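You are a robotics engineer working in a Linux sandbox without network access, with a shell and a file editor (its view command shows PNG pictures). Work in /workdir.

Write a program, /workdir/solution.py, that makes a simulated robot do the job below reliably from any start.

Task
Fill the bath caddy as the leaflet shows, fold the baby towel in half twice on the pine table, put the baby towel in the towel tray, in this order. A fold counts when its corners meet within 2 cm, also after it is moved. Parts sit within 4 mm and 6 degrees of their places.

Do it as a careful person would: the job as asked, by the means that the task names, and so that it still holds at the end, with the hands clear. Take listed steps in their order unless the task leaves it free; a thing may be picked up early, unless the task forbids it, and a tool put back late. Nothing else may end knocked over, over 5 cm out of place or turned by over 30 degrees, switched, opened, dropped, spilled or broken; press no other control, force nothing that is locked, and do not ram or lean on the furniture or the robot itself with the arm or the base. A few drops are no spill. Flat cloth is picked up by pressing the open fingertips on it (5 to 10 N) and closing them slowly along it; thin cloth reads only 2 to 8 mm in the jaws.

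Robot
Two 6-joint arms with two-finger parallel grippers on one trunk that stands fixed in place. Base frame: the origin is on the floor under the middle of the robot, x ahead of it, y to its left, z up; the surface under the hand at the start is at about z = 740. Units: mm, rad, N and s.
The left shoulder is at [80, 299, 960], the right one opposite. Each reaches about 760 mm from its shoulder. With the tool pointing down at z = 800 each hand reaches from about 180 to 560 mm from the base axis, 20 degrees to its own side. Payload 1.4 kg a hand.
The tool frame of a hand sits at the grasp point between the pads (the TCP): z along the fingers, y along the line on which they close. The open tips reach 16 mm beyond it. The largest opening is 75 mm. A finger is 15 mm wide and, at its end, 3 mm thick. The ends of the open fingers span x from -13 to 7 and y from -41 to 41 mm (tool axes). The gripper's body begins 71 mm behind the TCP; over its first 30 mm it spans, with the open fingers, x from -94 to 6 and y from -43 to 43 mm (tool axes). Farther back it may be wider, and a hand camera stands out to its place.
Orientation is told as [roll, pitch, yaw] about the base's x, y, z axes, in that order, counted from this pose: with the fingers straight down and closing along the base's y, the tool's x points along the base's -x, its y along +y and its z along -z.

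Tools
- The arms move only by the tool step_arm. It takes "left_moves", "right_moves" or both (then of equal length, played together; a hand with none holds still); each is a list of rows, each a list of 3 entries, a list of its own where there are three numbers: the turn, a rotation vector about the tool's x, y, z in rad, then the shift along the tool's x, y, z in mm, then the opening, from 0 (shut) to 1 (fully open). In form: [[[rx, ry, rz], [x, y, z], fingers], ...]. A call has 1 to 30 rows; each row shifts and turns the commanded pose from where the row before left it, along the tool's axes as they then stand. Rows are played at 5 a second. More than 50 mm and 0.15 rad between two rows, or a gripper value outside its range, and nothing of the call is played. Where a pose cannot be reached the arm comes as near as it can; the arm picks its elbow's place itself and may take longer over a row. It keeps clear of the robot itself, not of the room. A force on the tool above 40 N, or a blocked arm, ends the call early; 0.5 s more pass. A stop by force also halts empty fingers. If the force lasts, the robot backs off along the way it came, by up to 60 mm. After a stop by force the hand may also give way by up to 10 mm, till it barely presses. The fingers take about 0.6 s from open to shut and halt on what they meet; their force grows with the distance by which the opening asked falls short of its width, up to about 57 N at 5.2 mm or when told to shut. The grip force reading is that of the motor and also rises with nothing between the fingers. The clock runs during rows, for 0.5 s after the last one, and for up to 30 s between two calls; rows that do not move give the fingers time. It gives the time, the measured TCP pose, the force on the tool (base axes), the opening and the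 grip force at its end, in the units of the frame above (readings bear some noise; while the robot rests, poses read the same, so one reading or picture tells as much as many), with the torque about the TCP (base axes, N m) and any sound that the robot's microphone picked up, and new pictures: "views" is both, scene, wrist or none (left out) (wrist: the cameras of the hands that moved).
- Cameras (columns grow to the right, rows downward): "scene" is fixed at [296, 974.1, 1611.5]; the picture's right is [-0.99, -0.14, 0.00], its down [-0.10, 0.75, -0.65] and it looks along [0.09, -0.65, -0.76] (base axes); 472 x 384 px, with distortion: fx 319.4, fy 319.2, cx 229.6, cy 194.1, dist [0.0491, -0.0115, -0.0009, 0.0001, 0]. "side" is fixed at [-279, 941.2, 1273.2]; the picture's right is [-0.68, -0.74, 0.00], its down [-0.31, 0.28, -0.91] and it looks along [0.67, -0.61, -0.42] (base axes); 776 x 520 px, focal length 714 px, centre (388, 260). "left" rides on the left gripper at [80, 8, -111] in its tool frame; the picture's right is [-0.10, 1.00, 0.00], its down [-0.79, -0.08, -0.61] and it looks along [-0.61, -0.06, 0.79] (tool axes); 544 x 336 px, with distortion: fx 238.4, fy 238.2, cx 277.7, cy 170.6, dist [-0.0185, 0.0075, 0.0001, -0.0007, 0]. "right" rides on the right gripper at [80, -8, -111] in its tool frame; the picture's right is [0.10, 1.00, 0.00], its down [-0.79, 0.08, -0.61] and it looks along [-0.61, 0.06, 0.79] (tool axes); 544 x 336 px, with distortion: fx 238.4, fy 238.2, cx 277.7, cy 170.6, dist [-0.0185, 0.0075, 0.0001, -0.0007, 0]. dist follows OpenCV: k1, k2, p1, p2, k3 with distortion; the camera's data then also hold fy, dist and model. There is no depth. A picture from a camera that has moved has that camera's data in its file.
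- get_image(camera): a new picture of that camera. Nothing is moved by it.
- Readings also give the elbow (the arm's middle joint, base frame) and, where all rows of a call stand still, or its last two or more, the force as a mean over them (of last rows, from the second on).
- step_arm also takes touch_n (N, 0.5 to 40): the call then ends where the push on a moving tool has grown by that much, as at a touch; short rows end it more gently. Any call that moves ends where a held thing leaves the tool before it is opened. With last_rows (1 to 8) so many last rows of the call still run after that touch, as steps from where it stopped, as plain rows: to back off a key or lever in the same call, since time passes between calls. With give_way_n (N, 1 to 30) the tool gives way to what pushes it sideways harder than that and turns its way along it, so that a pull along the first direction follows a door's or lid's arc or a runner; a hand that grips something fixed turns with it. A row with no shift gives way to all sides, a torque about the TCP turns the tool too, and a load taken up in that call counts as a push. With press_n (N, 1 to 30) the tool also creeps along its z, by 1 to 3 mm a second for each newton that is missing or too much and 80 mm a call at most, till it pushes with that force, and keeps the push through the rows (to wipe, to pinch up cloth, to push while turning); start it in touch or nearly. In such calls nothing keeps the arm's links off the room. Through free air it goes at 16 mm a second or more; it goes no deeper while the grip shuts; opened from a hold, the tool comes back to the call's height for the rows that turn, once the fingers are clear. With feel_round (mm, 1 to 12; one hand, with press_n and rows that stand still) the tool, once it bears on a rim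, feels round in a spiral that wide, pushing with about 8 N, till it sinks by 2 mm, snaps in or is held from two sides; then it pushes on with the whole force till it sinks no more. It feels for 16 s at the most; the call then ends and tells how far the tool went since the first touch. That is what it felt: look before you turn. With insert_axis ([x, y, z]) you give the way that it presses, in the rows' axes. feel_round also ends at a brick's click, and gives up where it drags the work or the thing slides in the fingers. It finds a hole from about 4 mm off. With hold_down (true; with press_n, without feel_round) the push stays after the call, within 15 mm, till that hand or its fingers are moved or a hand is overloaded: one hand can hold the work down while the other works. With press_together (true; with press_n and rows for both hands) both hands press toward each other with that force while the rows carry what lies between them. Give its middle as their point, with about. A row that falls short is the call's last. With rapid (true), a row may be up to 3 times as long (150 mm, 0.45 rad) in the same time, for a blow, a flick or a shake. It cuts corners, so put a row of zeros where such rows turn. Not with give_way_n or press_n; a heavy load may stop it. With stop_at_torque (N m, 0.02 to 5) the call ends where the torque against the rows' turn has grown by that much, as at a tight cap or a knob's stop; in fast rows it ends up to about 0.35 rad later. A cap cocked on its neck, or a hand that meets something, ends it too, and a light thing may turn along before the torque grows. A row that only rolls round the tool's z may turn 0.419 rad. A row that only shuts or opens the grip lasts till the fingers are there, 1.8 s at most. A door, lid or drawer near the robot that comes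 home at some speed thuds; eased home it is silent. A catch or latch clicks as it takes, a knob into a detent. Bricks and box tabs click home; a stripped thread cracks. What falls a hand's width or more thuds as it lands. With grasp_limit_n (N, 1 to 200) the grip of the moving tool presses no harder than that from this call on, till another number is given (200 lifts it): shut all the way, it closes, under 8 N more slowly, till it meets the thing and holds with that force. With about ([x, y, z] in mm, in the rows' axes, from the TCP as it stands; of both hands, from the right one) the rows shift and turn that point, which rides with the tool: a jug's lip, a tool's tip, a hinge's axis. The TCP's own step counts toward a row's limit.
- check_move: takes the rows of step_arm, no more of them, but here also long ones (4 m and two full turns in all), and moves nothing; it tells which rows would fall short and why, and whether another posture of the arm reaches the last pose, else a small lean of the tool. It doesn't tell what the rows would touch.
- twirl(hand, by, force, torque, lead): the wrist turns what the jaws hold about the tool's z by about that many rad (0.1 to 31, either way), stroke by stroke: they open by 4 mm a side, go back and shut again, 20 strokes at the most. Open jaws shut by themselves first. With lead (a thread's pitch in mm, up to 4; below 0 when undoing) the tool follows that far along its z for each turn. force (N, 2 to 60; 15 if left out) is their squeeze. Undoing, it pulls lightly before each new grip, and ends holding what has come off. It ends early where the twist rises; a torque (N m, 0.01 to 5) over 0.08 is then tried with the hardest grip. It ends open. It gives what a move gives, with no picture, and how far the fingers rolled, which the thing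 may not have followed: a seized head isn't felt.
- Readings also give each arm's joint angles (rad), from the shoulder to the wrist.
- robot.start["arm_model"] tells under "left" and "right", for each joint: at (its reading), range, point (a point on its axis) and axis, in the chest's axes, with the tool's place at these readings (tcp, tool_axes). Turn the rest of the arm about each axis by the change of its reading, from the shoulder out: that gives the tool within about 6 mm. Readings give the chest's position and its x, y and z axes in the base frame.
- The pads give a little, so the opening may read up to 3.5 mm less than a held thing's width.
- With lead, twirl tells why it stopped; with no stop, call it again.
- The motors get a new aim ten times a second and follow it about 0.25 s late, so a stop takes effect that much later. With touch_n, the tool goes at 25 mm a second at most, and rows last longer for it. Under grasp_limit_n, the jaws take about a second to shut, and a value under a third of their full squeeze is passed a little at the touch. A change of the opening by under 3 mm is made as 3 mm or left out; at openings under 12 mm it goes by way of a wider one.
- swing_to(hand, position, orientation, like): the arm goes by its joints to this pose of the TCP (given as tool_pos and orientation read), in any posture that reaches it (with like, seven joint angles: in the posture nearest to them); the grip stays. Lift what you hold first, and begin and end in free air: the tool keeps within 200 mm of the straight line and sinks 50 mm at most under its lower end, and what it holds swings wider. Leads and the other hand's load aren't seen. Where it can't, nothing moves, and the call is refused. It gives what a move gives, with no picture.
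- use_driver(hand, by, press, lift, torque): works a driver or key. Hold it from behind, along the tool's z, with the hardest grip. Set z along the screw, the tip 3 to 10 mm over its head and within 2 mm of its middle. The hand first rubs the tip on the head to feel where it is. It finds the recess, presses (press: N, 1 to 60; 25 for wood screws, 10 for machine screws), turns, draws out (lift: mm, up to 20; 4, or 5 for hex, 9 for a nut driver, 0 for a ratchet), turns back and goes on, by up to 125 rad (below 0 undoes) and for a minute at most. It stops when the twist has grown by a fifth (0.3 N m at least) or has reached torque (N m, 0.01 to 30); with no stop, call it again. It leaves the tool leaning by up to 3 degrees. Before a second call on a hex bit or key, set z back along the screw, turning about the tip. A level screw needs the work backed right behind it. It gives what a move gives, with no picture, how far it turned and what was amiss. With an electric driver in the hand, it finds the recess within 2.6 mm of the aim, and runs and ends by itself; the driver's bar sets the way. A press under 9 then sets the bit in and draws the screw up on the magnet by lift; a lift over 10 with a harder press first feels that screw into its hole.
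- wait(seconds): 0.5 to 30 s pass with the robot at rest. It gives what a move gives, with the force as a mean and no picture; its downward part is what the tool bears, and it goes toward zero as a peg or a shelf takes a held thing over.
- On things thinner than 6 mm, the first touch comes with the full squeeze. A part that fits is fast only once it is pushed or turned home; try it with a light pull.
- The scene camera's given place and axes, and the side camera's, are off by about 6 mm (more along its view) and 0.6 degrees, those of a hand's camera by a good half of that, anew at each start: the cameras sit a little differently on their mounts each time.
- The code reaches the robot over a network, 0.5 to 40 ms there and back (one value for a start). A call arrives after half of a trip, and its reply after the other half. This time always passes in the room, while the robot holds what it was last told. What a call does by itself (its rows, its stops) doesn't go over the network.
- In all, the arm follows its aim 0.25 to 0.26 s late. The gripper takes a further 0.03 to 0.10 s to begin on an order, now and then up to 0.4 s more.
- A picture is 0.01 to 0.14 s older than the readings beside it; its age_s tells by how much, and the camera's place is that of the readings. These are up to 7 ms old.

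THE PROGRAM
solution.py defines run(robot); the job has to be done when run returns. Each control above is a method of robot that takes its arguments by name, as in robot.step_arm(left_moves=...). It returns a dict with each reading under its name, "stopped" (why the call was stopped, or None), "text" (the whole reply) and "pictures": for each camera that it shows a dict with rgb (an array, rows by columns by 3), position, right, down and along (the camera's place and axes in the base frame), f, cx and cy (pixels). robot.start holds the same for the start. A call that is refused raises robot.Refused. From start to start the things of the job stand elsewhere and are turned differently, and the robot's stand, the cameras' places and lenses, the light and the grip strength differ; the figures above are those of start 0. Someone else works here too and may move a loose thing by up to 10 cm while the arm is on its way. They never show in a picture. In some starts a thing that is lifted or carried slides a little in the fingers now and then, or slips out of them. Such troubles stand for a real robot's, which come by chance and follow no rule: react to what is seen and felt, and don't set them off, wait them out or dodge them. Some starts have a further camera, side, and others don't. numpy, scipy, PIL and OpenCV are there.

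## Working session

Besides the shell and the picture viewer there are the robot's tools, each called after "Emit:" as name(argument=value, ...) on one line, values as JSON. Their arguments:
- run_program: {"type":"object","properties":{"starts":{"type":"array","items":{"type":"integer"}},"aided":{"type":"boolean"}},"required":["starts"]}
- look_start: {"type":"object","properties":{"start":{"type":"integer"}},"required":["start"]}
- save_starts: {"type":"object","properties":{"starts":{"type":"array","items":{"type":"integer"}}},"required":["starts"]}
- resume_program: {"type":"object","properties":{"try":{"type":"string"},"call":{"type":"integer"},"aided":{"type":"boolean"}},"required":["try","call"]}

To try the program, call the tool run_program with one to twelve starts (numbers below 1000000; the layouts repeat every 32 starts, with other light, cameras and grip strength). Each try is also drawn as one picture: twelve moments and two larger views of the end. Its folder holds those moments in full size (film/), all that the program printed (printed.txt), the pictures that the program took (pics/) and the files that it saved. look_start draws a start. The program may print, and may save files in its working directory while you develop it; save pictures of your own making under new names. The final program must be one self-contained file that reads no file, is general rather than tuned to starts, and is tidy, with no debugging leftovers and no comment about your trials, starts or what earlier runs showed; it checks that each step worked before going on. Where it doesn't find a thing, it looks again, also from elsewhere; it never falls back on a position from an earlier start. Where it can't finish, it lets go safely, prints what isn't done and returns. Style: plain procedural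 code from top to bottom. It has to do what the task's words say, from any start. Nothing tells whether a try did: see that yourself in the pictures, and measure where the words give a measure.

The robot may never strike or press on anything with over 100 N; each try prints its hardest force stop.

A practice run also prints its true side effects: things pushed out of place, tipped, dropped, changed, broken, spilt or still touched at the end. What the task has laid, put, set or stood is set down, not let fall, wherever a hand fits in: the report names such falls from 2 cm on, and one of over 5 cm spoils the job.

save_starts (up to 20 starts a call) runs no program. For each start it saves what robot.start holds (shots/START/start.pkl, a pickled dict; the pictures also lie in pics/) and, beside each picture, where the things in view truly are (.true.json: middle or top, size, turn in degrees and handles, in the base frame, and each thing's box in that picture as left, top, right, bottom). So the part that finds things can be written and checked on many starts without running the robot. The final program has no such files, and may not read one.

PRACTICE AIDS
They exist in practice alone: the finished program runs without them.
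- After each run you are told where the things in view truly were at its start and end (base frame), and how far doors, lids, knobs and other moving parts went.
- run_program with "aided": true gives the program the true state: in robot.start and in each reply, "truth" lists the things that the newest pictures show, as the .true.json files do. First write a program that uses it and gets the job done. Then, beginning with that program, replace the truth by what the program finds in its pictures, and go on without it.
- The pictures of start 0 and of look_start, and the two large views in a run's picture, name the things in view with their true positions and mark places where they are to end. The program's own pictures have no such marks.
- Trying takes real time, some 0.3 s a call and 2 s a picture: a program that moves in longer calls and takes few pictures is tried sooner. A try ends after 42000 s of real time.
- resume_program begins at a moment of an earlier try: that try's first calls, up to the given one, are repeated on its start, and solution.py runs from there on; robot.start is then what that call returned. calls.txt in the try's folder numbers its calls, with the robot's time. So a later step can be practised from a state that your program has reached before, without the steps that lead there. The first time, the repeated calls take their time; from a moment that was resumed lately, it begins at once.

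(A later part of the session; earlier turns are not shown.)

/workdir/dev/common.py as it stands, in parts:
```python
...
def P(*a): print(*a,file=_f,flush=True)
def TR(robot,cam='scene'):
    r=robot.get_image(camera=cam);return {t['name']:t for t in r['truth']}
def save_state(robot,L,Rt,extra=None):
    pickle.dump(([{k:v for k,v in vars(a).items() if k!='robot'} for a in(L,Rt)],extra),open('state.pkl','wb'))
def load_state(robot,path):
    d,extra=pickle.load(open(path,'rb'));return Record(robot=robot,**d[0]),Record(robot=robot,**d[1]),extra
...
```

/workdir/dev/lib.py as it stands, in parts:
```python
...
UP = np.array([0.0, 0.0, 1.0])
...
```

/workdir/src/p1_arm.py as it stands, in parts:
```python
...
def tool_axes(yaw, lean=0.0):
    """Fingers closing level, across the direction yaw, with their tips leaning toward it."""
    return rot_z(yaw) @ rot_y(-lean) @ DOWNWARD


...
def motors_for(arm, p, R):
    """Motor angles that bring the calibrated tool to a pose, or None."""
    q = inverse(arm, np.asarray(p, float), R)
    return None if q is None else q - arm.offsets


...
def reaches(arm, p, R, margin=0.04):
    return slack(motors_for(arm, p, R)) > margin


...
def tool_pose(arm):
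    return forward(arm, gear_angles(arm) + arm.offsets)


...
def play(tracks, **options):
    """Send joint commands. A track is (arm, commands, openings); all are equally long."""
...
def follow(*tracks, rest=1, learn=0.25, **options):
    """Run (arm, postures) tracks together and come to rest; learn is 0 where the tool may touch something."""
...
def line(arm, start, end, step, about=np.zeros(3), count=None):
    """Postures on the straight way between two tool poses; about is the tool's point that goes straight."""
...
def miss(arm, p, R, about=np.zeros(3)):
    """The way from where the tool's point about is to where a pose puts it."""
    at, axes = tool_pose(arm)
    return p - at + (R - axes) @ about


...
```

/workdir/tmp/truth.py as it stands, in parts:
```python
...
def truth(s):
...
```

```bash
cd /workdir && cat src/p0_head.py src/p1_arm.py
```

```text
"""Fill the bath caddy, fold the baby towel twice and lay it in the towel tray.

Both arms are first calibrated on the caddy with their hand cameras. After that every
thing is measured in a picture just before it is gripped, in the hand, and in its place.
Units are mm and rad, in the base frame.
"""
from types import SimpleNamespace as Record

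import cv2
import numpy as np
from scipy.optimize import least_squares
from scipy.spatial.transform import Rotation

TABLE = 740.0
UP = np.array([0.0, 0.0, 1.0])


class Trouble(Exception):
    """A step did not work out; the text says why."""


# ---------------------------------------------------------------- kinematics

DOWNWARD = np.diag([-1.0, 1.0, -1.0])
WRIST_TO_TCP = np.array([44.0, 0.0, 166.3])
FOREARM = np.hypot(60.0, 245.0)
JOINT_LOW = np.array([-1.9, -1.535, 0.035, -1.535, -1.535, -2.059])
JOINT_HIGH = np.array([1.9, 2.059, 3.054, 1.535, 1.535, 2.059])


def rot_x(a):
    c, s = np.cos(a), np.sin(a)
    return np.array([[1, 0, 0], [0, c, -s], [0, s, c]])


def rot_y(a):
    c, s = np.cos(a), np.sin(a)
    return np.array([[c, 0, s], [0, 1, 0], [-s, 0, c]])


def rot_z(a):
    c, s = np.cos(a), np.sin(a)
    return np.array([[c, -s, 0], [s, c, 0], [0, 0, 1]])


def rot(vector):
    return cv2.Rodrigues(np.array(vector, float))[0]


def rot_vector(R):
    return Rotation.from_matrix(R).as_rotvec()


def wrap(a, period=2 * np.pi):
    return (a + period / 2) % period - period / 2


def yaw_of(R):
    return np.arctan2(R[1, 0], R[0, 0])


def tool_axes(yaw, lean=0.0):
    """Fingers closing level, across the direction yaw, with their tips leaning toward it."""
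    return rot_z(yaw) @ rot_y(-lean) @ DOWNWARD


def shoulder(arm):
    return np.array([60.0, 300.0 * arm.side, 960.0]) + arm.shift


def heading(arm, point):
    return np.arctan2(point[1] - 300.0 * arm.side, point[0] - 60.0)


def chain(arm, q):
    """The tool's pose, and a point on and the direction of each joint's axis."""
    base = rot_z(q[0])
    upper = base @ rot_y(q[1])
    fore = upper @ rot_y(q[2])
    hand = fore @ rot_y(q[3])
    R = hand @ rot_x(q[4]) @ rot_z(q[5])
    points = shoulder(arm) + np.cumsum(
        [np.zeros(3), base[:, 0] * 20, upper[:, 2] * 264, fore @ [-60, 0, 245], hand[:, 2] * 74, np.zeros(3)], 0)
    axes = np.array([UP, base[:, 1], base[:, 1], base[:, 1], hand[:, 0], R[:, 2]])
    return points[5] + R @ WRIST_TO_TCP, R, points, axes


def forward(arm, q):
    return chain(arm, q)[:2]


def inverse(arm, p, R):
    """Joint angles for a tool pose, or None beyond the arm's length."""
    w = p - R @ WRIST_TO_TCP - shoulder(arm)
    turn = np.arctan2(w[1], w[0])
    M = rot_z(-turn) @ R
    pitch = np.arctan2(M[0, 2], M[2, 2]) % (2 * np.pi)
    N = rot_y(-pitch) @ M
    u, v = np.hypot(w[0], w[1]) - 20 - 74 * np.sin(pitch), w[2] - 74 * np.cos(pitch)
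    c = (u * u + v * v - 264 ** 2 - FOREARM ** 2) / (2 * 264 * FOREARM)
    if abs(c) > 1:
        return None
    bend = np.arccos(c)
    q1 = np.arctan2(u, v) - np.arctan2(FOREARM * np.sin(bend), 264 + FOREARM * np.cos(bend))
    q2 = bend + np.arctan2(60, 245)
    return np.array([turn, q1, q2, pitch - q1 - q2, np.arctan2(-N[1, 2], N[2, 2]), np.arctan2(-N[0, 1], N[0, 0])])


def motors_for(arm, p, R):
    """Motor angles that bring the calibrated tool to a pose, or None."""
    q = inverse(arm, np.asarray(p, float), R)
    return None if q is None else q - arm.offsets


def slack(q):
    """How far a posture is from the ends of the joints and from the stretched elbow."""
    if q is None:
        return -1.0
    return min((q - JOINT_LOW).min(), (JOINT_HIGH - q).min(), (q[2] - 0.42) / 2)


def reaches(arm, p, R, margin=0.04):
    return slack(motors_for(arm, p, R)) > margin


# -------------------------------------------------------------------- motion
# A joint sticks until its command leads it by a certain angle. That lead is added
# to the commands, and trimmed from the readings wherever the arm stops in free air.

GEAR_PLAY = np.array([0.35, 0.06, 0.025, 0.06, 0.1, 0.12])
PLAY_ENDS = np.array([0.008, 0.04, 0.03, 0.03, 0.03, 0.03])
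RUN_IN = np.array([0.005, 0.008, 0.008, 0.008, 0.008, 0.008])
ROW_UNITS = np.repeat([np.radians(0.01), 0.1], 3)


def read_pose(reply, hand):
    R = Rotation.from_euler("xyz", reply[hand + "_orientation"]).as_matrix() @ DOWNWARD
    return np.array(reply[hand + "_tool_pos"], float), R


def take_readings(arm, reply):
    p, R = read_pose(reply, arm.hand)
    q = inverse(arm, p + arm.shift, R)
    arm.q = arm.q if q is None else q
    arm.width = reply[arm.hand + "_gripper_width"]


def new_arm(robot, hand):
    arm = Record(robot=robot, hand=hand, side=1 if hand == "left" else -1, grip=1.0, q=None,
                 offsets=np.zeros(6), shift=np.zeros(3), trim=np.zeros((2, 6)), remainder=np.zeros(6))
    take_readings(arm, robot.start)
    arm.command = arm.q.copy()
    p, R = read_pose(robot.start, hand)
    view = view_of(robot.start["pictures"][hand])
    arm.mount = arm.given_mount = (R.T @ (view.p - p), R.T @ view.R)
    return arm


def gear_angles(arm):
    """The motor angles less the play that the motors' pull takes up."""
    return arm.q - GEAR_PLAY * np.clip(arm.command - arm.q, -PLAY_ENDS, PLAY_ENDS)


def tool_pose(arm):
    return forward(arm, gear_angles(arm) + arm.offsets)


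def leads(arm, q):
    """The leads at which the joints begin to turn backward (row 0) and forward (row 1)."""
    reach = np.linalg.norm((chain(arm, q)[2][4] - shoulder(arm))[:2])
    band = np.array([6.5, 6 + 0.048 * reach, 16.5, 18, 16, 13]) * 1e-3
    middle = np.array([0, -4, 0, -1, 0, 0]) * 1e-3
    return np.array([middle - band, middle + band]) + arm.trim


def row_between(arm, a, b, grip):
    """The row from one joint command to another; what its rounding loses is carried over."""
    (pa, Ra), (pb, Rb) = forward(arm, a), forward(arm, b)
    wanted = np.r_[rot_vector(Ra.T @ Rb), Ra.T @ (pb - pa)] + arm.remainder
    row = np.round(wanted / ROW_UNITS) * ROW_UNITS
    arm.remainder = wanted - row
    return [row[:3].tolist(), row[3:].tolist(), float(grip)]


def play(tracks, **options):
    """Send joint commands. A track is (arm, commands, openings); all are equally long."""
    arms = [track[0] for track in tracks]
    rows, sent = [], [[arm.command for arm in arms]]
    for k in range(len(tracks[0][1])):
        starts, goals = sent[-1], [np.clip(track[1][k], JOINT_LOW + 0.002, JOINT_HIGH - 0.002) for track in tracks]
        parts = 1
        for arm, a, b in zip(arms, starts, goals):
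            (pa, Ra), (pb, Rb) = forward(arm, a), forward(arm, b)
            parts = max(parts, int(np.linalg.norm(pb - pa) / 44) + 1, int(np.linalg.norm(rot_vector(Ra.T @ Rb)) / 0.13) + 1)
        for n in range(parts):
            sent.append([a + (b - a) * (n + 1) / parts for a, b in zip(starts, goals)])
            rows.append([row_between(arm, a, b, track[2][k]) for arm, a, b, track in zip(arms, sent[-2], sent[-1], tracks)])
    for first in range(0, len(rows), 30):
        last = min(first + 30, len(rows))
        reply = arms[0].robot.step_arm(**{arm.hand + "_moves": [row[i] for row in rows[first:last]]
                                          for i, arm in enumerate(arms)}, **options)
        for i, arm in enumerate(arms):
            take_readings(arm, reply)
            arm.command, arm.grip = sent[last][i], rows[last - 1][i][2]
        if reply["stopped"]:
            for arm in arms:
                arm.command = arm.q.copy()
            raise Trouble("the arm was stopped: " + str(reply["stopped"]))
    return reply


def with_leads(arm, postures):
    """Commands that make the joints follow a list of postures, and each joint's last run in one direction."""
    lead, at, run, commands = arm.command - arm.q, arm.q.copy(), np.zeros(6), []
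    for q in postures:
        step = np.where(np.abs(q - at) > 0.0012, q - at, 0)
        backward, onward = leads(arm, q)
        lead = np.where(step > 0, onward, np.where(step < 0, backward, lead))
        run = np.where(run * step < 0, step, run + step)
        at = at + step
        commands.append(at + lead)
    return commands, run


def follow(*tracks, rest=1, learn=0.25, **options):
    """Run (arm, postures) tracks together and come to rest; learn is 0 where the tool may touch something."""
    plans = [(arm, *with_leads(arm, postures)) for arm, postures in tracks]
    reply = play([(arm, commands + commands[-1:] * rest, [arm.grip] * (len(commands) + rest))
                  for arm, commands, _ in plans], **options)
    for (arm, postures), (_, _, run) in zip(tracks, plans):
        for j in np.flatnonzero(np.abs(run) > 0.003):
            arm.trim[int(run[j] > 0), j] += learn * np.clip(postures[-1][j] - arm.q[j], -0.02, 0.02)
        arm.trim = arm.trim.clip(-0.03, 0.03)
    return reply


def line(arm, start, end, step, about=np.zeros(3), count=None):
    """Postures on the straight way between two tool poses; about is the tool's point that goes straight."""
    (pa, Ra), (pb, Rb) = start, end
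    a, b = pa + Ra @ about, np.asarray(pb, float) + Rb @ about
    turn = rot_vector(Ra.T @ Rb)
    count = count or int(max(np.linalg.norm(b - a) / step, np.linalg.norm(turn) / (step * 0.004))) + 1
    postures = []
    for k in range(1, count + 1):
        R = Ra @ rot(turn * k / count)
        postures.append(motors_for(arm, a + (b - a) * k / count - R @ about, R))
    if min(slack(q) for q in postures) < -0.03:
        raise Trouble("a pose is out of reach")
    return postures


def run_in(arm, p, R, back, rows=4):
    """Postures that come to a pose from p + back so that every joint ends turning one known way."""
    goal, start = motors_for(arm, p, R), motors_for(arm, p + back, R)
    if goal is None or start is None:
        raise Trouble("a pose is out of reach")
    way = np.where(np.abs(goal - start) > 0.002, np.sign(goal - start), np.where(goal >= arm.q, 1, -1))
    span = way * np.maximum(np.abs(goal - start), RUN_IN)
    return [goal - span * k / rows for k in (rows, *range(rows, -1, -1))]


def move(arm, p, R, back=None, within=2.0, tries=4, step=30.0, about=np.zeros(3)):
    """Go straight to a pose. With back, arrive from that offset, again and again till the tool's
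    point about is within so many mm. Gives the error left."""
    p = np.asarray(p, float)
    if back is None:
        follow((arm, line(arm, tool_pose(arm), (p, R), step, about)))
    for attempt in range(0 if back is None else tries):
        way = line(arm, tool_pose(arm), (p + back, R), step, about)[:-1]
        follow((arm, way + run_in(arm, p, R, back)), learn=0.6)
        if np.linalg.norm(miss(arm, p, R, about)) < within:
            break
    return miss(arm, p, R, about)


def miss(arm, p, R, about=np.zeros(3)):
    """The way from where the tool's point about is to where a pose puts it."""
    at, axes = tool_pose(arm)
    return p - at + (R - axes) @ about


def joint_line(start, goal, step=0.09):
    count = int(np.abs(goal - start).max() / step) + 1
    return [start + (goal - start) * (k + 1) / count for k in range(count)]


def swing(arm, goal):
    """Go by the joints to a posture."""
    follow((arm, joint_line(arm.q, goal)), rest=3, learn=0.15)


def set_fingers(arm, opening, rows=1, **options):
    """Go to an opening in mm, evenly over so many rows."""
    grips = np.linspace(min(arm.grip, max(arm.width, opening) / 75), opening / 75, rows + 1)[1:].clip(0, 1)
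    return play([(arm, [arm.command] * (rows + 1), [*grips, grips[-1]])], **options)
```

```bash
cd /workdir && cat src/p2_cam.py dev/common.py dev/build.sh; cat tmp/last.sh; cat tmp/truth.py; cat tmp/mont.py
```

```text
# ------------------------------------------------------------------- cameras

def view_of(picture):
    u, _, vt = np.linalg.svd(np.array([picture["right"], picture["down"], picture["along"]], float).T)
    return Record(rgb=np.ascontiguousarray(picture["rgb"]), p=np.array(picture["position"], float), R=u @ vt,
                  focal=np.array([picture["f"], picture.get("fy", picture["f"])], float),
                  centre=np.array([picture["cx"], picture["cy"]], float),
                  dist=np.array(picture.get("dist", np.zeros(5)), float),
                  hidden=np.zeros(picture["rgb"].shape[:2], bool))


def project(view, points, pose=None):
    """Pixels of points; those behind or far beside the camera land far outside the picture."""
    p, R = pose or (view.p, view.R)
    local = (np.reshape(points, (-1, 3)) - p) @ R
    depth = np.maximum(local[:, 2], 1.0)
    x, y = local[:, 0] / depth, local[:, 1] / depth
    k1, k2, p1, p2 = view.dist[:4]
    r2 = np.minimum(x * x + y * y, 2.5)
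    k = 1 + k1 * r2 + k2 * r2 * r2
    xy = np.c_[x * (k + 2 * p1 * y.clip(-2, 2) + 2 * p2 * x.clip(-2, 2)) + p2 * r2,
               y * (k + 2 * p1 * y.clip(-2, 2) + 2 * p2 * x.clip(-2, 2)) + p1 * r2]
    return xy.clip(-30, 30) * view.focal + view.centre


def on_level(view, pixels, z):
    """Where the rays through pixels meet the height z."""
    K = np.array([[view.focal[0], 0, view.centre[0]], [0, view.focal[1], view.centre[1]], [0, 0, 1]])
    xy = cv2.undistortPoints(np.reshape(pixels, (-1, 1, 2)).astype(float), K, view.dist)[:, 0]
    rays = np.c_[xy, np.ones(len(xy))] @ view.R.T
    return view.p + rays * ((z - view.p[2]) / np.minimum(rays[:, 2], -0.02))[:, None]


def sample(image, pixels):
    """Values of a float image between its pixels."""
    grid = np.reshape(pixels, (len(pixels), -1, 2)).astype(np.float32)
    values = cv2.remap(image, grid[..., 0], grid[..., 1], cv2.INTER_LINEAR, borderMode=cv2.BORDER_REPLICATE)
    return values.reshape(np.shape(pixels)[:-1] + image.shape[2:])


def in_sight(view, pixels, border=3):
    height, width = view.hidden.shape
    col, row = np.moveaxis(np.asarray(pixels), -1, 0)
    inside = (col >= border) & (col < width - border) & (row >= border) & (row < height - border)
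    return inside & ~view.hidden[row.clip(0, height - 1).astype(int), col.clip(0, width - 1).astype(int)]


def from_above(view, image, centre, size, z, scale):
    """The image as a map of the level z (rows along y, columns along x), and where that is in sight."""
    x, y = np.meshgrid(*(centre[k] + (np.arange(int(size[k] / scale)) - (int(size[k] / scale) - 1) / 2) * scale for k in (0, 1)))
    pixels = project(view, np.stack([x, y, np.full_like(x, z)], -1)).reshape(*x.shape, 2)
    return sample(image, pixels), in_sight(view, pixels, 1)


def gripper_mask(rgb):
    """The pixels of the black gripper, which reaches into the picture from below."""
    soft = cv2.GaussianBlur(rgb, (5, 5), 0).astype(np.float32)
    light, spread = soft.max(2), soft.max(2) - soft.min(2)
    limit = 0.42 * np.percentile(light[:len(light) // 2], 70)
    dark = cv2.morphologyEx(((light < limit) & (spread < 0.45 * limit)).astype(np.uint8), cv2.MORPH_OPEN, np.ones((3, 3)))
    labels = cv2.connectedComponents(dark)[1]
    counts = np.bincount(labels[-30:, labels.shape[1] // 3:-labels.shape[1] // 3].ravel(), minlength=2)
    return cv2.dilate((labels == counts[1:].argmax() + 1).astype(np.uint8), np.ones((7, 7))) > 0


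def look(arm):
    """A new picture of the hand's camera, with its calibrated pose."""
    take_readings(arm, arm.robot.wait(seconds=0.5))
    view = view_of(arm.robot.get_image(camera=arm.hand)["pictures"][arm.hand])
    view.angles, view.tool = gear_angles(arm), tool_pose(arm)
    view.p, view.R = view.tool[0] + view.tool[1] @ arm.mount[0], view.tool[1] @ arm.mount[1]
    view.hidden = gripper_mask(view.rgb)
    return view


def shifted(pose, change):
    """A pose moved by change: a shift, and a turn in mrad about its own origin."""
    return pose[0] + change[:3], rot(np.multiply(change[3:6], 1e-3)) @ pose[1]


def robust_step(J, residuals, scale, prior, prior_offset):
    """The Gauss-Newton step under a Cauchy loss, and its information matrix."""
    step = np.zeros(J.shape[1])
    for _ in range(6):
        weights = 1 / (1 + ((residuals + J @ step) / scale) ** 2) / scale ** 2
        information = J.T @ (J * weights[:, None])
        step = -np.linalg.solve(information + prior, J.T @ (weights * residuals) + prior @ prior_offset)
    return step, information


def strongest(profiles, offsets):
    """The place and height of each profile's peak; the height is 0 where it lies at an end."""
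    best = profiles.argmax(1)
    k, i = best.clip(1, len(offsets) - 2), np.arange(len(best))
    a, b, c = profiles[i, k - 1], profiles[i, k], profiles[i, k + 1]
    place = offsets[k] + (offsets[1] - offsets[0]) * np.clip((a - c) / (2 * (a - 2 * b + c) - 1e-6), -1, 1)
    return place, np.where(best == k, b, 0)


# ----------------------------------------------------------------- the caddy
# Its frame: the middle of its foot, x toward the small holes, y toward the bottles' row.

CADDY_HOLES = [(-101, 40, 21), (-45, 40, 19.5), (11, 40, 18), (67, 40, 16), (116, 37, 7.25), (116, -35, 8.25)]


def caddy_edges():
    """Points on the caddy's upper edges, the way to their bright side, and the walls that must face away."""
    points, bright, wall = [], [], []
    for x, y, radius in CADDY_HOLES:
        for a in np.linspace(0, 2 * np.pi, 24 if radius > 10 else 14, endpoint=False):
            points.append([x + radius * np.cos(a), y + radius * np.sin(a), 40])
            bright.append([np.cos(a), np.sin(a), 0])
            wall.append(0)
    for a, b, z, toward, low in [((-133, 71), (133, 71), 40, (0, -1), 0), ((133, -71), (133, 71), 40, (-1, 0), 0),
                                 ((-133, 9), (-133, 71), 40, (1, 0), 0), ((99, -71), (133, -71), 40, (0, 1), 0),
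                                 ((-123, 9), (91, 9), 40, (0, 1), 0), ((99, -71), (99, 9), 40, (1, 0), 0),
                                 ((-133, -70.5), (91, -70.5), 33, (0, 1), 1), ((-132.7, -70), (-132.7, -3), 33, (1, 0), 1)]:
        for t in np.linspace(0.06, 0.94, int(np.hypot(*np.subtract(a, b)) / 6.5)):
            points.append([*np.add(np.multiply(a, 1 - t), np.multiply(b, t)), z])
            bright.append([*toward, 0])
            wall.append(low)
    return np.array(points, float), np.array(bright, float), np.array(wall, bool)


CADDY_EDGES = caddy_edges()


def fit_caddy(view, pose, spread, searches):
    """Fit the caddy's edges from a guess of its pose, whose six errors are about spread (mm, mrad).
    Gives the pose, the share of the edges in sight that agree, their number and the fit's information."""
    points, bright, low_wall = CADDY_EDGES
    image = cv2.GaussianBlur(view.rgb.min(2).astype(np.float32), (0, 0), 0.7)
    prior = np.diag(np.r_[1 / np.square(spread), 6.0])
    change = np.zeros(7)
    for search in searches:
        p, R = shifted(pose, change)
        world, toward = points @ R.T + p, bright @ R.T
        pixels = project(view, world)
        along = project(view, world + 0.2 * np.cross(toward, R[:, 2])) - pixels
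        along /= np.linalg.norm(along, axis=1)[:, None] + 1e-9
        normal = np.c_[-along[:, 1], along[:, 0]]
        normal *= np.sign(((project(view, world + 0.2 * toward) - pixels) * normal).sum(1))[:, None]
        offsets = np.arange(-search - 1, search + 1.01, 0.25)
        spots = pixels[:, None] + offsets[:, None] * normal[:, None]
        profiles = sum(sample(image, spots + k * along[:, None]) for k in (-1, 0, 1)) / 3
        found, contrast = strongest(profiles[:, 8:] - profiles[:, :-8], offsets[4:-4])
        seen = in_sight(view, pixels, 5) & (~low_wall | (((view.p - world) * toward).sum(1) > 0))
        good = seen & (contrast > 12)
        if good.sum() < 25:
            return pose, 0.0, 0, np.zeros((6, 6))
        columns = [((project(view, points[good] @ Rk.T + pk) - pixels[good]) * normal[good]).sum(1) / 0.05
                   for pk, Rk in (shifted(pose, change + 0.05 * e) for e in np.eye(7)[:6])]
        J = np.column_stack(columns + [np.ones(good.sum())])
        step, information = robust_step(J, change[6] - found[good], max(search / 4, 0.4), prior, change)
        residuals = change[6] - found[good] + J @ step
        change += step
    information = information[:6, :6] - np.outer(information[:6, 6], information[6, :6]) / (information[6, 6] + 6)
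    agree = int((np.abs(residuals) < 0.7).sum())
    return shifted(pose, change), agree / seen.sum(), agree, information


def caddy_candidates(view, centre, size, yaws):
    """Poses at which a map of the picture looks like the caddy's top, best first."""
    white = cv2.GaussianBlur(view.rgb.min(2).astype(np.float32), (0, 0), 0.8)
    chart, seen = from_above(view, white, centre, size, TABLE + 40, 3.0)
    if seen.sum() < 2000:
        return []
    chart = np.where(seen, np.maximum(chart, 0.8 * np.median(chart[seen])), np.median(chart[seen])).astype(np.float32)
    found = []
    for yaw in yaws:
        def corners(points):
            return np.int32((np.array(points) @ rot_z(yaw)[:2, :2].T / 3 + 55) * 16)
        template = np.zeros((111, 111), np.float32)
        cv2.fillPoly(template, [corners([(-133, 71), (133, 71), (133, -71), (-133, -71)])], 0.6, shift=4)
        cv2.fillPoly(template, [corners([(-133, 71), (133, 71), (133, -71), (99, -71), (99, 9), (-133, 9)])], 1, shift=4)
        for x, y, radius in CADDY_HOLES:
            cv2.circle(template, corners([(x, y)])[0].tolist(), int(radius * 16 / 3), 0, -1, shift=4)
        _, score, _, (col, row) = cv2.minMaxLoc(cv2.matchTemplate(chart, cv2.GaussianBlur(template, (0, 0), 1), cv2.TM_CCOEFF_NORMED))
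        xy = centre[:2] + (np.array([col, row]) + 55 - (np.array(chart.shape[::-1]) - 1) / 2) * 3
        found.append((score, (np.r_[xy, TABLE], rot_z(yaw))))
    return [pose for score, pose in sorted(found, key=lambda item: -item[0]) if score > 0.3]


def search_caddy(view, centre, size, yaws, spread):
    """The best fit of the caddy within a part of the table, or None."""
    fits = [fit_caddy(view, pose, spread, (12, 9, 6, 6, 4, 3, 2, 2)) for pose in caddy_candidates(view, centre, size, yaws)[:5]]
    fits = [fit for fit in fits if fit[1] > 0.6 and fit[2] > 110]
    return max(fits, key=lambda fit: fit[2]) if fits else None


# --------------------------------------------------------------- calibration

def solve_calibration(arm, shots, caddy, caddy_spread):
    """Set the joint offsets, the shoulder's shift and the camera's mount that best explain the
    caddy's fits in shots. Gives the caddy's pose."""
    arm.shift = np.zeros(3)
    working = [inverse(arm, shoulder(arm) + [x, 0, -150], tool_axes(0, 0.1)) for x in (300, 400)]

    def unpack(x):
        mount = (arm.given_mount[0] + x[9:12], rot(x[12:15] * 1e-3) @ arm.given_mount[1])
        return x[:6] * 1e-3, x[6:9], mount, shifted(caddy, [x[15], x[16], 0, 0, 0, x[17]])

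    def residuals(x):
        offsets, shift, mount, (p, R) = unpack(x)
        out = [x[:6] / [15, 12, 15, 80, 50, 50], shift / 25, x[9:12] / 3.5, x[12:15] / 6.5, x[15:] / caddy_spread]
        out += [(forward(arm, q + offsets)[0] + shift - forward(arm, q)[0]) / 7 for q in working]
        for view, (seen_p, seen_R), weight in shots:
            tool_p, tool_R = forward(arm, view.angles + offsets)
            turn = tool_R @ mount[1] @ view.R.T
            miss = tool_p + shift + tool_R @ mount[0] + turn @ (seen_p - view.p) - p
            out.append(weight @ np.r_[miss, 1e3 * rot_vector(turn @ seen_R @ R.T)])
        return np.concatenate(out)

    arm.offsets, arm.shift, arm.mount, caddy = unpack(least_squares(residuals, np.zeros(18), loss="soft_l1", f_scale=2.0).x)
    return caddy


def calibration_postures(arm, caddy, count):
    """Postures, as unlike each other as can be, from which the hand's camera sees the caddy."""
    random, found = np.random.default_rng(0), []
    for _ in range(3000):
        turn = heading(arm, caddy[0])
        R = rot_z(turn) @ rot_y(-random.uniform(-0.1, 0.9)) @ rot_x(random.uniform(-0.35, 0.35)) @ tool_axes(random.uniform(-1.3, 1.3))
        p = caddy[0] + 30 * UP - R @ (random.uniform(230, 400 - 70 * min(arm.side, 0)) * np.array([-0.3, 0, 0.95]) + arm.mount[0])
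        q = motors_for(arm, p, R)
        camera = p + R @ arm.mount[0]
        if (slack(q) > 0.08 and 1.2 < q[2] < 2.3 and min(p[2], camera[2] - 20) > 925 and 230 < p[0] < caddy[0][0] + 30
                and camera[0] > 190 and (p[1] > 150 if arm.side > 0 else p[1] < 230)):
            found.append(q)
    chosen = [arm.q]
    while found and len(chosen) <= count:
        gaps = np.linalg.norm((np.array(found)[:, None] - chosen) * [2, 1.5, 1, 1, 1.5, 0.6], axis=2).min(1)
        chosen.append(found.pop(gaps.argmax()))
    ordered = [chosen.pop(0)]
    while chosen:
        ordered.append(chosen.pop(int(np.argmin([np.abs(q - ordered[-1]).max() for q in chosen]))))
    return ordered[1:]


def calibrate(arm, caddy, caddy_spread, count):
    """Calibrate the arm from several pictures of the caddy. Gives the caddy's pose."""
    shots, guess = [], caddy
    for q in calibration_postures(arm, caddy, count + 4):
        swing(arm, q)
        view = look(arm)
        fit = fit_caddy(view, guess, [10, 10, 10, 30, 30, 30], (10, 6, 4, 2, 2)) if len(shots) > 1 else None
        if fit is None or fit[1] < 0.7 or fit[2] < 110:
            fit = search_caddy(view, guess[0], (560, 560), yaw_of(guess[1]) + np.radians([-8, -4, 0, 4, 8]), [30, 30, 25, 90, 90, 90])
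        if fit is not None:
            doubt = np.linalg.inv(fit[3] + 1e-6 * np.eye(6)) + np.diag(np.square([0.5, 0.5, 0.4, 1.5, 1.5, 1.5]))
            shots.append((view, fit[0], np.linalg.cholesky(np.linalg.inv(doubt)).T))
            guess = solve_calibration(arm, shots, caddy, caddy_spread)
        if len(shots) == count:
            break
    if len(shots) < 3:
        raise Trouble("the " + arm.hand + " hand's camera did not see the caddy well enough")
    return guess


def find_caddy(arm):
    """Look for the caddy from above, from one place after another."""
    for x, y in [(400, 350), (450, 250), (450, 480), (330, 350), (500, 350)]:
        swing(arm, motors_for(arm, [x, y, 1000], tool_axes(0, 0.1 + max(x - 420, 0) * 0.003)))
        fit = search_caddy(look(arm), np.array([500, y]), (760, 860), np.radians(np.arange(0, 360, 6)), [30, 30, 25, 90, 90, 90])
        if fit is not None:
            return np.r_[fit[0][0][:2], TABLE], rot_z(yaw_of(fit[0][1]))
    raise Trouble("the caddy was not found")


import pickle,time,sys,json
sys.path.insert(0,'/workdir/tmp')
np.set_printoptions(precision=1,suppress=True,linewidth=220)
_f=open('log.txt','w')
def P(*a): print(*a,file=_f,flush=True)
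def TR(robot,cam='scene'):
    r=robot.get_image(camera=cam);return {t['name']:t for t in r['truth']}
def save_state(robot,L,Rt,extra=None):
    pickle.dump(([{k:v for k,v in vars(a).items() if k!='robot'} for a in(L,Rt)],extra),open('state.pkl','wb'))
def load_state(robot,path):
    d,extra=pickle.load(open(path,'rb'));return Record(robot=robot,**d[0]),Record(robot=robot,**d[1]),extra
def setup(robot):
    L,Rt=new_arm(robot,'left'),new_arm(robot,'right')
    swing(Rt,motors_for(Rt,[300,-330,1000],tool_axes(0,.1)))
    cad=find_caddy(L);cad=calibrate(L,cad,[100,100,300],8);P('L',L.offsets*1e3,L.shift,L.mount[0],L.trim*1e3,cad[0])
    swing(L,motors_for(L,[200,600,1000],tool_axes(1.1,0)))
    c2=calibrate(Rt,cad,[.5,.5,2],7);P('R',Rt.offsets*1e3,Rt.shift,Rt.mount[0],Rt.trim*1e3,c2[0])
    swing(Rt,motors_for(Rt,[300,-330,1000],tool_axes(0,.1)))
    return L,Rt,cad
def corners(robot,cam='side'):
    t=TR(robot,cam)['baby towel'];return np.array(t['own_corners'],float)
def jac(arm):
    p,R,points,axes=chain(arm,arm.q);return np.vstack([np.cross(axes,p-points).T,axes.T])
#!/bin/bash
# build.sh [tail files...] : concatenates src parts and dev tails into solution.py
cd /workdir; cat src/p*.py "$@" > solution.py; python3 -c "import ast;ast.parse(open('/workdir/solution.py').read())"; cat src/p*.py > dev/lib.py
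#!/bin/bash
# last.sh [cols width glob] : log of the newest run and a montage of its pictures
d=$(ls -d /workdir/runs/* | sort | tail -1); echo $d; cat $d/log.txt 2>/dev/null
if [ -n "$1" ]; then cd $d/pics; python3 /workdir/tmp/mont.py /workdir/tmp/a.png $1 $2 $(ls $3 | grep -v '^000_' | tail -${4:-16}); fi
import json,os,pickle,numpy as np
def truth(s):
    th={}
    for c in ['scene','side','left','right']:
        f=f'/workdir/shots/{s}/pics/000_{c}.true.json'
        if os.path.exists(f):
            for t in json.load(open(f))['things']:
                key=t['name']
                if key=='caddy divider':
                    th.setdefault('divs',{})[tuple(t['centre'])]=t; continue
                th.setdefault(key,t)
    return th
def start(s): return pickle.load(open(f'/workdir/shots/{s}/start.pkl','rb'))
import cv2,sys,numpy as np
def mont(ims,cols,w=None):
    if w is None: w=max(i.shape[1] for i in ims)
    ims=[cv2.resize(i,(w,int(i.shape[0]*w/i.shape[1])),interpolation=cv2.INTER_AREA if i.shape[1]>w else cv2.INTER_CUBIC) for i in ims]
    h=max(i.shape[0] for i in ims)
    rows=(len(ims)+cols-1)//cols
    o=np.zeros((rows*h,cols*w,3),np.uint8)
    for k,i in enumerate(ims): o[k//cols*h:k//cols*h+i.shape[0],k%cols*w:k%cols*w+w]=i
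    return o
if __name__=='__main__':
    out,cols,w=sys.argv[1],int(sys.argv[2]),int(sys.argv[3])
    ims=[]
    for f in sys.argv[4:]:
        i=cv2.imread(f)
        i=cv2.resize(i,(w,int(i.shape[0]*w/i.shape[1])),interpolation=cv2.INTER_AREA if i.shape[1]>w else cv2.INTER_CUBIC)
        cv2.putText(i,'/'.join(f.split('/')[-3:]),(3,14),0,0.45,(0,0,255),1); ims.append(i)
    cv2.imwrite(out,mont(ims,cols,w))
```

```bash
cd /workdir && cat dev/tail_x.py; cat runs/018_start10/log.txt; ls runs/018_start10 runs/018_start10/pics | head -60; tail -5 runs/018_start10/calls.txt; cat shots/10/pics/000_scene.true.json | head -c 6000
```

```text
def run(robot):
    L,Rt,cad=setup(robot)
    swing(L,motors_for(L,[330,250,1000],tool_axes(0,.1)));swing(Rt,motors_for(Rt,[330,-200,1000],tool_axes(0,.1)))
    save_state(robot,L,Rt,cad)
L [ -0.7   8.1  -0.1 -33.7 -10.2  52.1] [-6.8 -3.6  5.6] [  81.1   11.  -111.4] [[-0.4  1.8 -1.5 -2.9  0.   0.3]
 [ 0.6 -0.5  0.5  1.3  1.   1.3]] [510.5 409.3 740. ]
R [ -1.6  10.7 -11.7   0.8   4.6 -32.9] [-2.2  3.  -1.3] [  83.6   -8.2 -110.7] [[-0.4 -1.7 -4.4 -1.3 -0.3 -1.7]
 [-0.3  1.3  0.5  1.4  0.9  1.1]] [510.5 409.3 740. ]
runs/018_start10:
calls.txt
film
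film.png
log.txt
pics
printed.txt
solution.py
state.pkl

runs/018_start10/pics:
000_left.json
000_left.png
000_right.json
000_right.png
000_scene.json
000_scene.png
000_side.json
000_side.png
005_left.json
005_left.png
009_left.json
009_left.png
012_left.json
012_left.png
016_left.json
016_left.png
020_left.json
020_left.png
023_left.json
023_left.png
027_left.json
027_left.png
030_left.json
030_left.png
034_left.json
034_left.png
039_right.json
039_right.png
042_right.json
042_right.png
046_right.json
046_right.png
049_right.json
049_right.png
053_right.json
053_right.png
056_right.json
056_right.png
060_right.json
060_right.png
50 71.3 s get_image
51 78.0 s step_arm
52 78.7 s step_arm
53 82.9 s step_arm
54 85.0 s step_arm
{"time_s": 0.0, "things": [{"name": "bath caddy", "centre": [509.0, 408.0, 760.0], "size": [266.0, 142.0, 40.0], "yaw": -90.0, "tilt": 0, "foot_top_z": [740.0, 780.0], "box": [171, 192, 224, 274]}, {"name": "bath foam bottle", "centre": [640.0, 632.0, 802.0], "size": [40.0, 40.0, 125.0], "yaw": 59.0, "tilt": 0, "foot_top_z": [740.0, 865.0], "box": [132, 282, 155, 316]}, {"name": "shampoo bottle", "centre": [447.0, 669.0, 799.0], "size": [37.0, 37.0, 118.0], "yaw": 23.0, "tilt": 0, "foot_top_z": [740.0, 858.0], "box": [215, 292, 230, 325]}, {"name": "body milk bottle", "centre": [631.0, 406.0, 794.0], "size": [34.0, 34.0, 108.0], "yaw": -1.0, "tilt": 0, "foot_top_z": [740.0, 848.0], "box": [148, 211, 163, 240]}, {"name": "massage oil bottle", "centre": [287.0, 553.0, 789.0], "size": [30.0, 30.0, 98.0], "yaw": -96.0, "tilt": 0, "foot_top_z": [740.0, 838.0], "box": [273, 250, 287, 277]}, {"name": "caddy divider", "centre": [318.0, 673.0, 769.0], "size": [4.0, 74.0, 46.0], "yaw": -83.0, "tilt": 0, "foot_top_z": [746.0, 792.0], "box": [260, 304, 291, 318]},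 {"name": "caddy divider", "centre": [325.0, 622.0, 769.0], "size": [4.0, 74.0, 46.0], "yaw": -83.0, "tilt": 0, "foot_top_z": [746.0, 792.0], "box": [255, 285, 285, 299]}, {"name": "baby soap", "centre": [361.0, 499.0, 752.0], "size": [52.0, 36.0, 24.0], "yaw": -90.0, "tilt": 0, "foot_top_z": [740.0, 764.0], "box": [243, 246, 257, 265]}, {"name": "cream jar", "centre": [613.0, 723.0, 763.0], "size": [46.0, 46.0, 47.0], "yaw": -1.0, "tilt": 0, "foot_top_z": [740.0, 787.0], "box": [141, 328, 164, 355]}, {"name": "little duck", "centre": [292.0, 465.0, 764.0], "size": [51.0, 38.0, 49.0], "yaw": 53.0, "tilt": 0, "foot_top_z": [740.0, 789.0], "box": [265, 234, 280, 251]}, {"name": "baby hairbrush", "centre": [305.0, 357.0, 805.0], "size": [20.0, 28.0, 120.0], "yaw": -74.0, "tilt": 0, "foot_top_z": [745.0, 865.0], "box": [262, 201, 268, 213]}, {"name": "bath thermometer", "centre": [363.0, 377.0, 797.0], "size": [13.0, 13.0, 104.0], "yaw": -74.0, "tilt": 0, "foot_top_z": [745.0, 849.0], "box": [243, 199, 248, 219]}, {"name": "baby towel", "centre": [440.0, 95.0, 745.0], "corners": [[278.0, 233.0, 743.0], [266.0, -26.0, 743.0], [602.0, -21.0, 743.0], [616.0, 205.0, 743.0]], "top_z": 770.0, "own_corners": [[278.0, 233.0, 743.0], [266.0, -26.0, 743.0], [602.0, -21.0, 743.0], [616.0, 205.0, 743.0]], "lies_open": 0.96, "box": [166, 142, 260, 188]}, {"name": "pine table", "top": [645.0, 250.0, 740.0], "size": [1380.0, 780.0], "yaw": -90.0}, {"name": "towel tray", "top": [416.0, -143.0, 744.0], "size": [176.0, 216.0], "yaw": -85.0}, {"name": "brush block", "centre": [334.0, 368.0, 756.0], "size": [44.0, 104.0, 32.0], "yaw": -74.0, "tilt": 0, "foot_top_z": [740.0, 772.0], "box": [236, 206, 273, 230]}]}
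```

View /workdir/shots/10/pics/000_side.png

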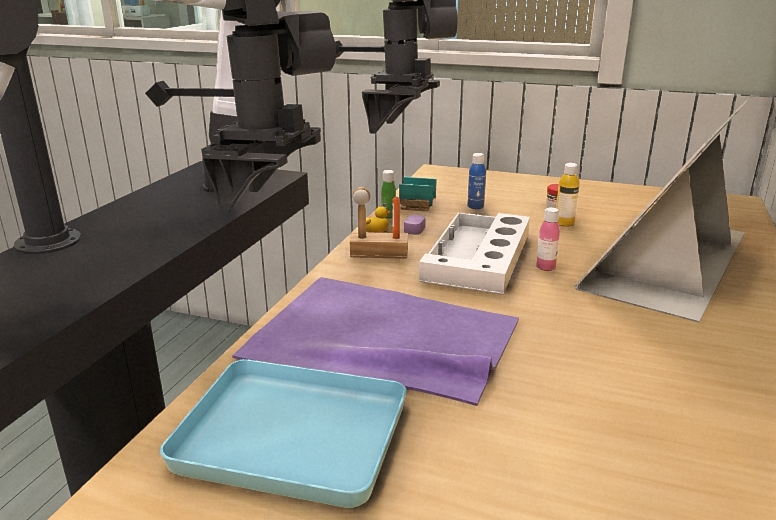

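View /workdir/start0/pics/000_scene.png

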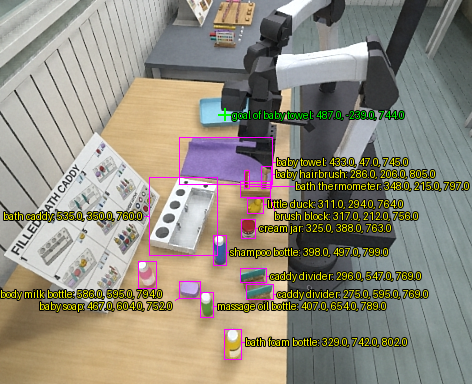

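```bash
cd /workdir/tmp && cat > t7.py <<'E'
from truth import *
np.set_printoptions(precision=0,suppress=True,linewidth=200)
for s in range(32):
    t=truth(s);c=np.array(t['baby towel']['own_corners'])[:,:2];tb=t['pine table'];ya=np.radians(tb['yaw']+90)
    ex=np.array([np.cos(ya),np.sin(ya)]);ey=np.array([-ex[1],ex[0]]);o=np.array(tb['top'][:2])-ex*tb['size'][1]/2
    f=lambda p:(np.array(p)[...,:2]-o)@np.array([ex,ey]).T
    tr=t['towel tray'];cd=t['bath caddy']
    rl=np.hypot(*(c-[60,300]).T);rr=np.hypot(*(c-[60,-300]).T)
    print(s,'tab',o,tb['yaw']+90,'| tow',f(c).ravel(),'rL',rl,'rR',rr,'tray',f(tr['top']),tr['yaw']-tb['yaw'],'rR',round(np.hypot(tr['top'][0]-60,tr['top'][1]+300)),'cad',f(cd['centre']),t['baby towel']['top_z'])
E
python3 t7.py
```

```text
0 tab [205. 200.] 0.0 | tow [  58.  -25.   61. -284.  397. -259.  397.  -33.] rL [238. 436. 650. 558.] rR [517. 298. 593. 715.] tray [ 282. -439.] 13.0 rR 431 cad [330. 150.] 770.0
1 tab [205. 200.] 0.0 | tow [  64.  -14.   75. -273.  410. -236.  399.   -9.] rL [238. 433. 649. 555.] rR [529. 316. 615. 733.] tray [ 269. -437.] 3.0 rR 419 cad [310. 124.] 770.0
2 tab [205. 200.] 0.0 | tow [  58.  -41.   61. -301.  397. -275.  397.  -48.] rL [247. 451. 659. 562.] rR [502. 286. 587. 706.] tray [ 278. -439.] -10.0 rR 427 cad [259. 118.] 770.0
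3 tab [205. 100.] 0.0 | tow [  52.  -26.   72. -284.  405. -237.  391.  -13.] rL [300. 530. 702. 577.] rR [423. 246. 574. 661.] tray [ 242. -471.] 37.0 rR 393 cad [320. 121.] 771.0
4 tab [205. 200.] 0.0 | tow [  20.   -9.   11. -266.  347. -255.  356.  -28.] rL [198. 398. 607. 517.] rR [518. 281. 550. 688.] tray [ 286. -467.] 33.0 rR 432 cad [334. 135.] 770.0
5 tab [205. 200.] 0.0 | tow [  84.   -2.   87. -260.  423. -232.  418.   -6.] rL [251. 428. 658. 573.] rR [548. 334. 628. 749.] tray [ 264. -457.] 10.0 rR 411 cad [264. 128.] 770.0
6 tab [205. 200.] 0.0 | tow [  36.  -22.   38. -281.  374. -256.  374.  -31.] rL [218. 423. 629. 535.] rR [511. 285. 573. 700.] tray [ 264. -455.] -2.0 rR 411 cad [269. 158.] 771.0
7 tab [205. 250.] 0.0 | tow [  87.  -16.   76. -275.  413. -268.  425.  -42.] rL [241. 393. 642. 577.] rR [582. 353. 625. 764.] tray [ 213. -454.] -20.0 rR 371 cad [254. 158.] 770.0
8 tab [305. 250.] 0.0 | tow [   8.  -43.   27. -301.  360. -255.  346.  -30.] rL [270. 444. 678. 596.] rR [567. 369. 673. 787.] tray [ 172. -426.] -11.0 rR 435 cad [304. 175.] 770.0
9 tab [205. 200.] 0.0 | tow [  66.  -36.   69. -295.  405. -270.  405.  -44.] rL [251. 449. 663. 569.] rR [510. 296. 596. 714.] tray [ 289. -477.] 21.0 rR 435 cad [267. 143.] 770.0
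10 tab [255. 250.] 0.0 | tow [  23.  -17.   11. -276.  347. -271.  361.  -45.] rL [228. 386. 630. 564.] rR [576. 343. 610. 751.] tray [ 161. -393.] 5.0 rR 389 cad [254. 158.] 770.0
11 tab [255. 150.] 0.0 | tow [   4.  -12.    5. -272.  341. -248.  342.  -22.] rL [257. 467. 668. 564.] rR [481. 268. 573. 687.] tray [ 271. -472.] -26.0 rR 467 cad [351. 200.] 770.0
12 tab [155. 250.] 0.0 | tow [  36.  -22.   38. -281.  374. -256.  374.  -31.] rL [149. 357. 560. 476.] rR [544. 300. 554. 700.] tray [ 188. -427.] -20.0 rR 309 cad [329. 153.] 771.0
13 tab [205. 200.] 0.0 | tow [  54.  -17.   50. -276.  386. -259.  392.  -33.] rL [231. 424. 641. 553.] rR [522. 297. 583. 712.] tray [ 298. -444.] -16.0 rR 447 cad [318. 129.] 770.0
14 tab [205. 200.] 0.0 | tow [  34.  -30.   35. -289.  371. -266.  373.  -40.] rL [221. 429. 633. 537.] rR [503. 277. 567. 693.] tray [ 160. -414.] -7.0 rR 317 cad [254. 158.] 770.0
15 tab [155. 200.] 0.0 | tow [  36.  -22.   38. -281.  374. -256.  374.  -31.] rL [179. 404. 589. 487.] rR [496. 256. 529. 663.] tray [ 243. -396.] 6.0 rR 354 cad [277. 166.] 771.0
16 tab [205. 200.] 0.0 | tow [   2.  -39.   22. -298.  355. -251.  341.  -25.] rL [202. 432. 611. 502.] rR [484. 262. 559. 680.] tray [ 214. -416.] -2.0 rR 369 cad [254. 158.] 770.0
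17 tab [205. 150.] 0.0 | tow [  36.  -22.   38. -281.  374. -256.  374.  -31.] rL [250. 468. 659. 550.] rR [465. 249. 554. 667.] tray [ 250. -451.] 2.0 rR 395 cad [314. 134.] 771.0
18 tab [155. 300.] 0.0 | tow [  56.  -21.   65. -281.  400. -247.  395.  -21.] rL [152. 323. 553. 490.] rR [598. 357. 608. 759.] tray [ 226. -410.] 14.0 rR 373 cad [337. 125.] 770.0
19 tab [305. 200.] 0.0 | tow [ 105.   -8.   98. -267.  435. -254.  443.  -28.] rL [366. 502. 767. 700.] rR [604. 415. 723. 834.] tray [ 238. -416.] -13.0 rR 490 cad [254. 158.] 770.0
20 tab [255.  50.] 0.0 | tow [  54.   -2.   50. -262.  386. -246.  392.  -20.] rL [354. 568. 764. 646.] rR [428. 260. 590. 673.] tray [ 277. -448.] 28.0 rR 482 cad [274. 160.] 770.0
21 tab [155. 150.] 0.0 | tow [  82.  -24.   98. -283.  432. -242.  421.  -16.] rL [248. 474. 657. 542.] rR [461. 255. 567. 674.] tray [ 228. -436.] -29.0 rR 323 cad [254. 158.] 770.0
22 tab [205. 250.] 0.0 | tow [  69.  -25.   72. -284.  408. -259.  408.  -33.] rL [227. 398. 633. 559.] rR [567. 343. 625. 757.] tray [ 313. -415.] 21.0 rR 477 cad [302. 138.] 770.0
23 tab [205. 200.] 0.0 | tow [  69.  -24.   83. -283.  417. -242.  407.  -17.] rL [247. 446. 658. 564.] rR [522. 315. 618. 733.] tray [ 257. -448.] -19.0 rR 405 cad [250. 116.] 771.0
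24 tab [155. 200.] 0.0 | tow [  96.  -13.   97. -272.  433. -249.  435.  -23.] rL [222. 419. 633. 544.] rR [523. 298. 585. 713.] tray [ 239. -465.] 0.0 rR 336 cad [316. 189.] 770.0
25 tab [205. 200.] 0.0 | tow [  18.  -18.   17. -277.  353. -257.  357.  -30.] rL [201. 410. 613. 519.] rR [509. 276. 554. 688.] tray [ 149. -411.] -6.0 rR 307 cad [255. 157.] 770.0
26 tab [205. 250.] 0.0 | tow [  41.  -14.   55. -273.  389. -233.  379.   -7.] rL [197. 380. 604. 527.] rR [567. 342. 621. 755.] tray [ 285. -482.] -30.0 rR 435 cad [256. 130.] 770.0
27 tab [205. 200.] 0.0 | tow [  17.   -7.   27. -266.  362. -232.  356.   -5.] rL [194. 404. 606. 512.] rR [519. 290. 573. 704.] tray [ 275. -447.] 12.0 rR 423 cad [255. 144.] 770.0
28 tab [205. 150.] 0.0 | tow [  98.  -33.  105. -292.  440. -262.  437.  -35.] rL [304. 508. 716. 611.] rR [483. 296. 614. 715.] tray [ 252. -463.] -4.0 rR 397 cad [263. 191.] 770.0
29 tab [205. 150.] 0.0 | tow [  58.  -22.   48. -281.  384. -272.  395.  -46.] rL [266. 472. 677. 574.] rR [474. 257. 558. 674.] tray [ 280. -435.] -27.0 rR 425 cad [247. 145.] 770.0
30 tab [255. 150.] 0.0 | tow [  43.  -34.   73. -292.  404. -232.  381.   -7.] rL [301. 517. 710. 597.] rR [479. 311. 637. 727.] tray [ 290. -473.] -8.0 rR 486 cad [292. 128.] 770.0
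31 tab [255. 250.] 0.0 | tow [  46.  -10.   58. -269.  392. -232.  385.   -6.] rL [248. 407. 651. 583.] rR [591. 378. 668. 795.] tray [ 305. -455.] 31.0 rR 509 cad [254. 158.] 770.0
```

```bash
cd /workdir && cat > dev/cloth.py <<'E'

def tip_of(R): return np.array([7.0 if R[2,0]<-0.03 else 1.0,0,16])
def least_lean(arm,pt,yaw,margin=0.1):
    for lean in np.arange(0,1.3,0.05):
        R=tool_axes(yaw,lean)
        if all(reaches(arm,pt+h*UP-R@tip_of(R),R,margin) for h in(-12,50)): return lean
def go(arms,poses,step=30,**o):
    n=max(len(line(a,tool_pose(a),ps,step)) for a,ps in zip(arms,poses))
    return follow(*[(a,line(a,tool_pose(a),ps,step,count=n)) for a,ps in zip(arms,poses)],**o)
def fingers(arms,w,rows=1,**o):
    return play([(a,[a.command]*(rows+1),list(np.r_[np.linspace(min(a.grip,max(a.width,w)/75),w/75,rows+1)[1:],w/75].clip(0,1))) for a in arms],**o)
def snap(robot,tag=''):
    t=TR(robot,'side')['baby towel'];P(tag,np.array(t['own_corners']).ravel(),t['top_z'],t.get('lies_open'),{k:v for k,v in t.items() if k not in('name','centre','corners','own_corners','top_z','lies_open','box')});return np.array(t['own_corners'],float)
def pinch(arms,pts,Rs,opening=40,depth=14,rows=16):
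    ps=[pt-R@tip_of(R) for pt,R in zip(pts,Rs)]
    for a in arms: a.grip=opening/75
    go(arms,[(p+50*UP,R) for p,R in zip(ps,Rs)])
    go(arms,[(p+8*UP,R) for p,R in zip(ps,Rs)],step=10,learn=.6)
    P('miss',[miss(a,p+8*UP,R) for a,p,R in zip(arms,ps,Rs)])
    follow(*[(a,line(a,(p+8*UP,R),(p-depth*UP,R),5,count=5)) for a,p,R in zip(arms,ps,Rs)],learn=0,rest=2)
    P('pressed',[miss(a,p,R) for a,p,R in zip(arms,ps,Rs)])
    snap(arms[0].robot,'pressed')
    fingers(arms,0,rows);P('width',[a.width for a in arms],[miss(a,p,R) for a,p,R in zip(arms,ps,Rs)])
    return ps
def carry(arms,paths,**o):
    return follow(*[(a,[motors_for(a,pt-R@TIPC,R) for pt,R in path]) for a,path in zip(arms,paths)],learn=0,**o)
TIPC=np.array([1,0,12.])
E
cat > dev/tail_x.py <<'E'
def run(robot):
    L,Rt,cad=load_state(robot,'/workdir/runs/018_start10/state.pkl')
    c=snap(robot,'start');arms=[L,Rt]
    ex=(c[3]-c[0]+c[2]-c[1]);ex[2]=0;ex/=np.linalg.norm(ex);ey=np.cross(UP,ex);yaw=np.arctan2(ex[1],ex[0])
    pts=[c[3]-12*ex-25*ey,c[2]-12*ex+22*ey]
    for p in pts:p[2]=743
    leans=[least_lean(a,p,yaw) for a,p in zip(arms,pts)];P(leans)
    Rs=[tool_axes(yaw,l) for l in leans]
    pinch(arms,pts,Rs);snap(robot,'pinched')
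    goals=[c[0]+12*ex-25*ey,c[1]+12*ex+25*ey]
    N=20
    def path(a,b,l):
        out=[]
        for k in range(1,N+1):
            t=k/N;u=(1-np.cos(np.pi*t))/2
            out.append((a+(b-a)*u+UP*(125*np.sin(np.pi*t)+12*t),tool_axes(yaw,l+(0.6-l)*t)))
        return out
    paths=[path(a,b,l) for a,b,l in zip(pts,goals,leans)]
    for k in range(0,N,4):
        carry(arms,[p[k:k+4] for p in paths]);snap(robot,'k%d'%k);P([a.width for a in arms])
    fingers(arms,30,6);snap(robot,'open')
    go(arms,[(tool_pose(a)[0]+80*UP,tool_pose(a)[1]) for a in arms],step=15);snap(robot,'up')
    save_state(robot,L,Rt,cad)
E
dev/build.sh dev/common.py dev/cloth.py dev/tail_x.py
```

```text
(no output)
```

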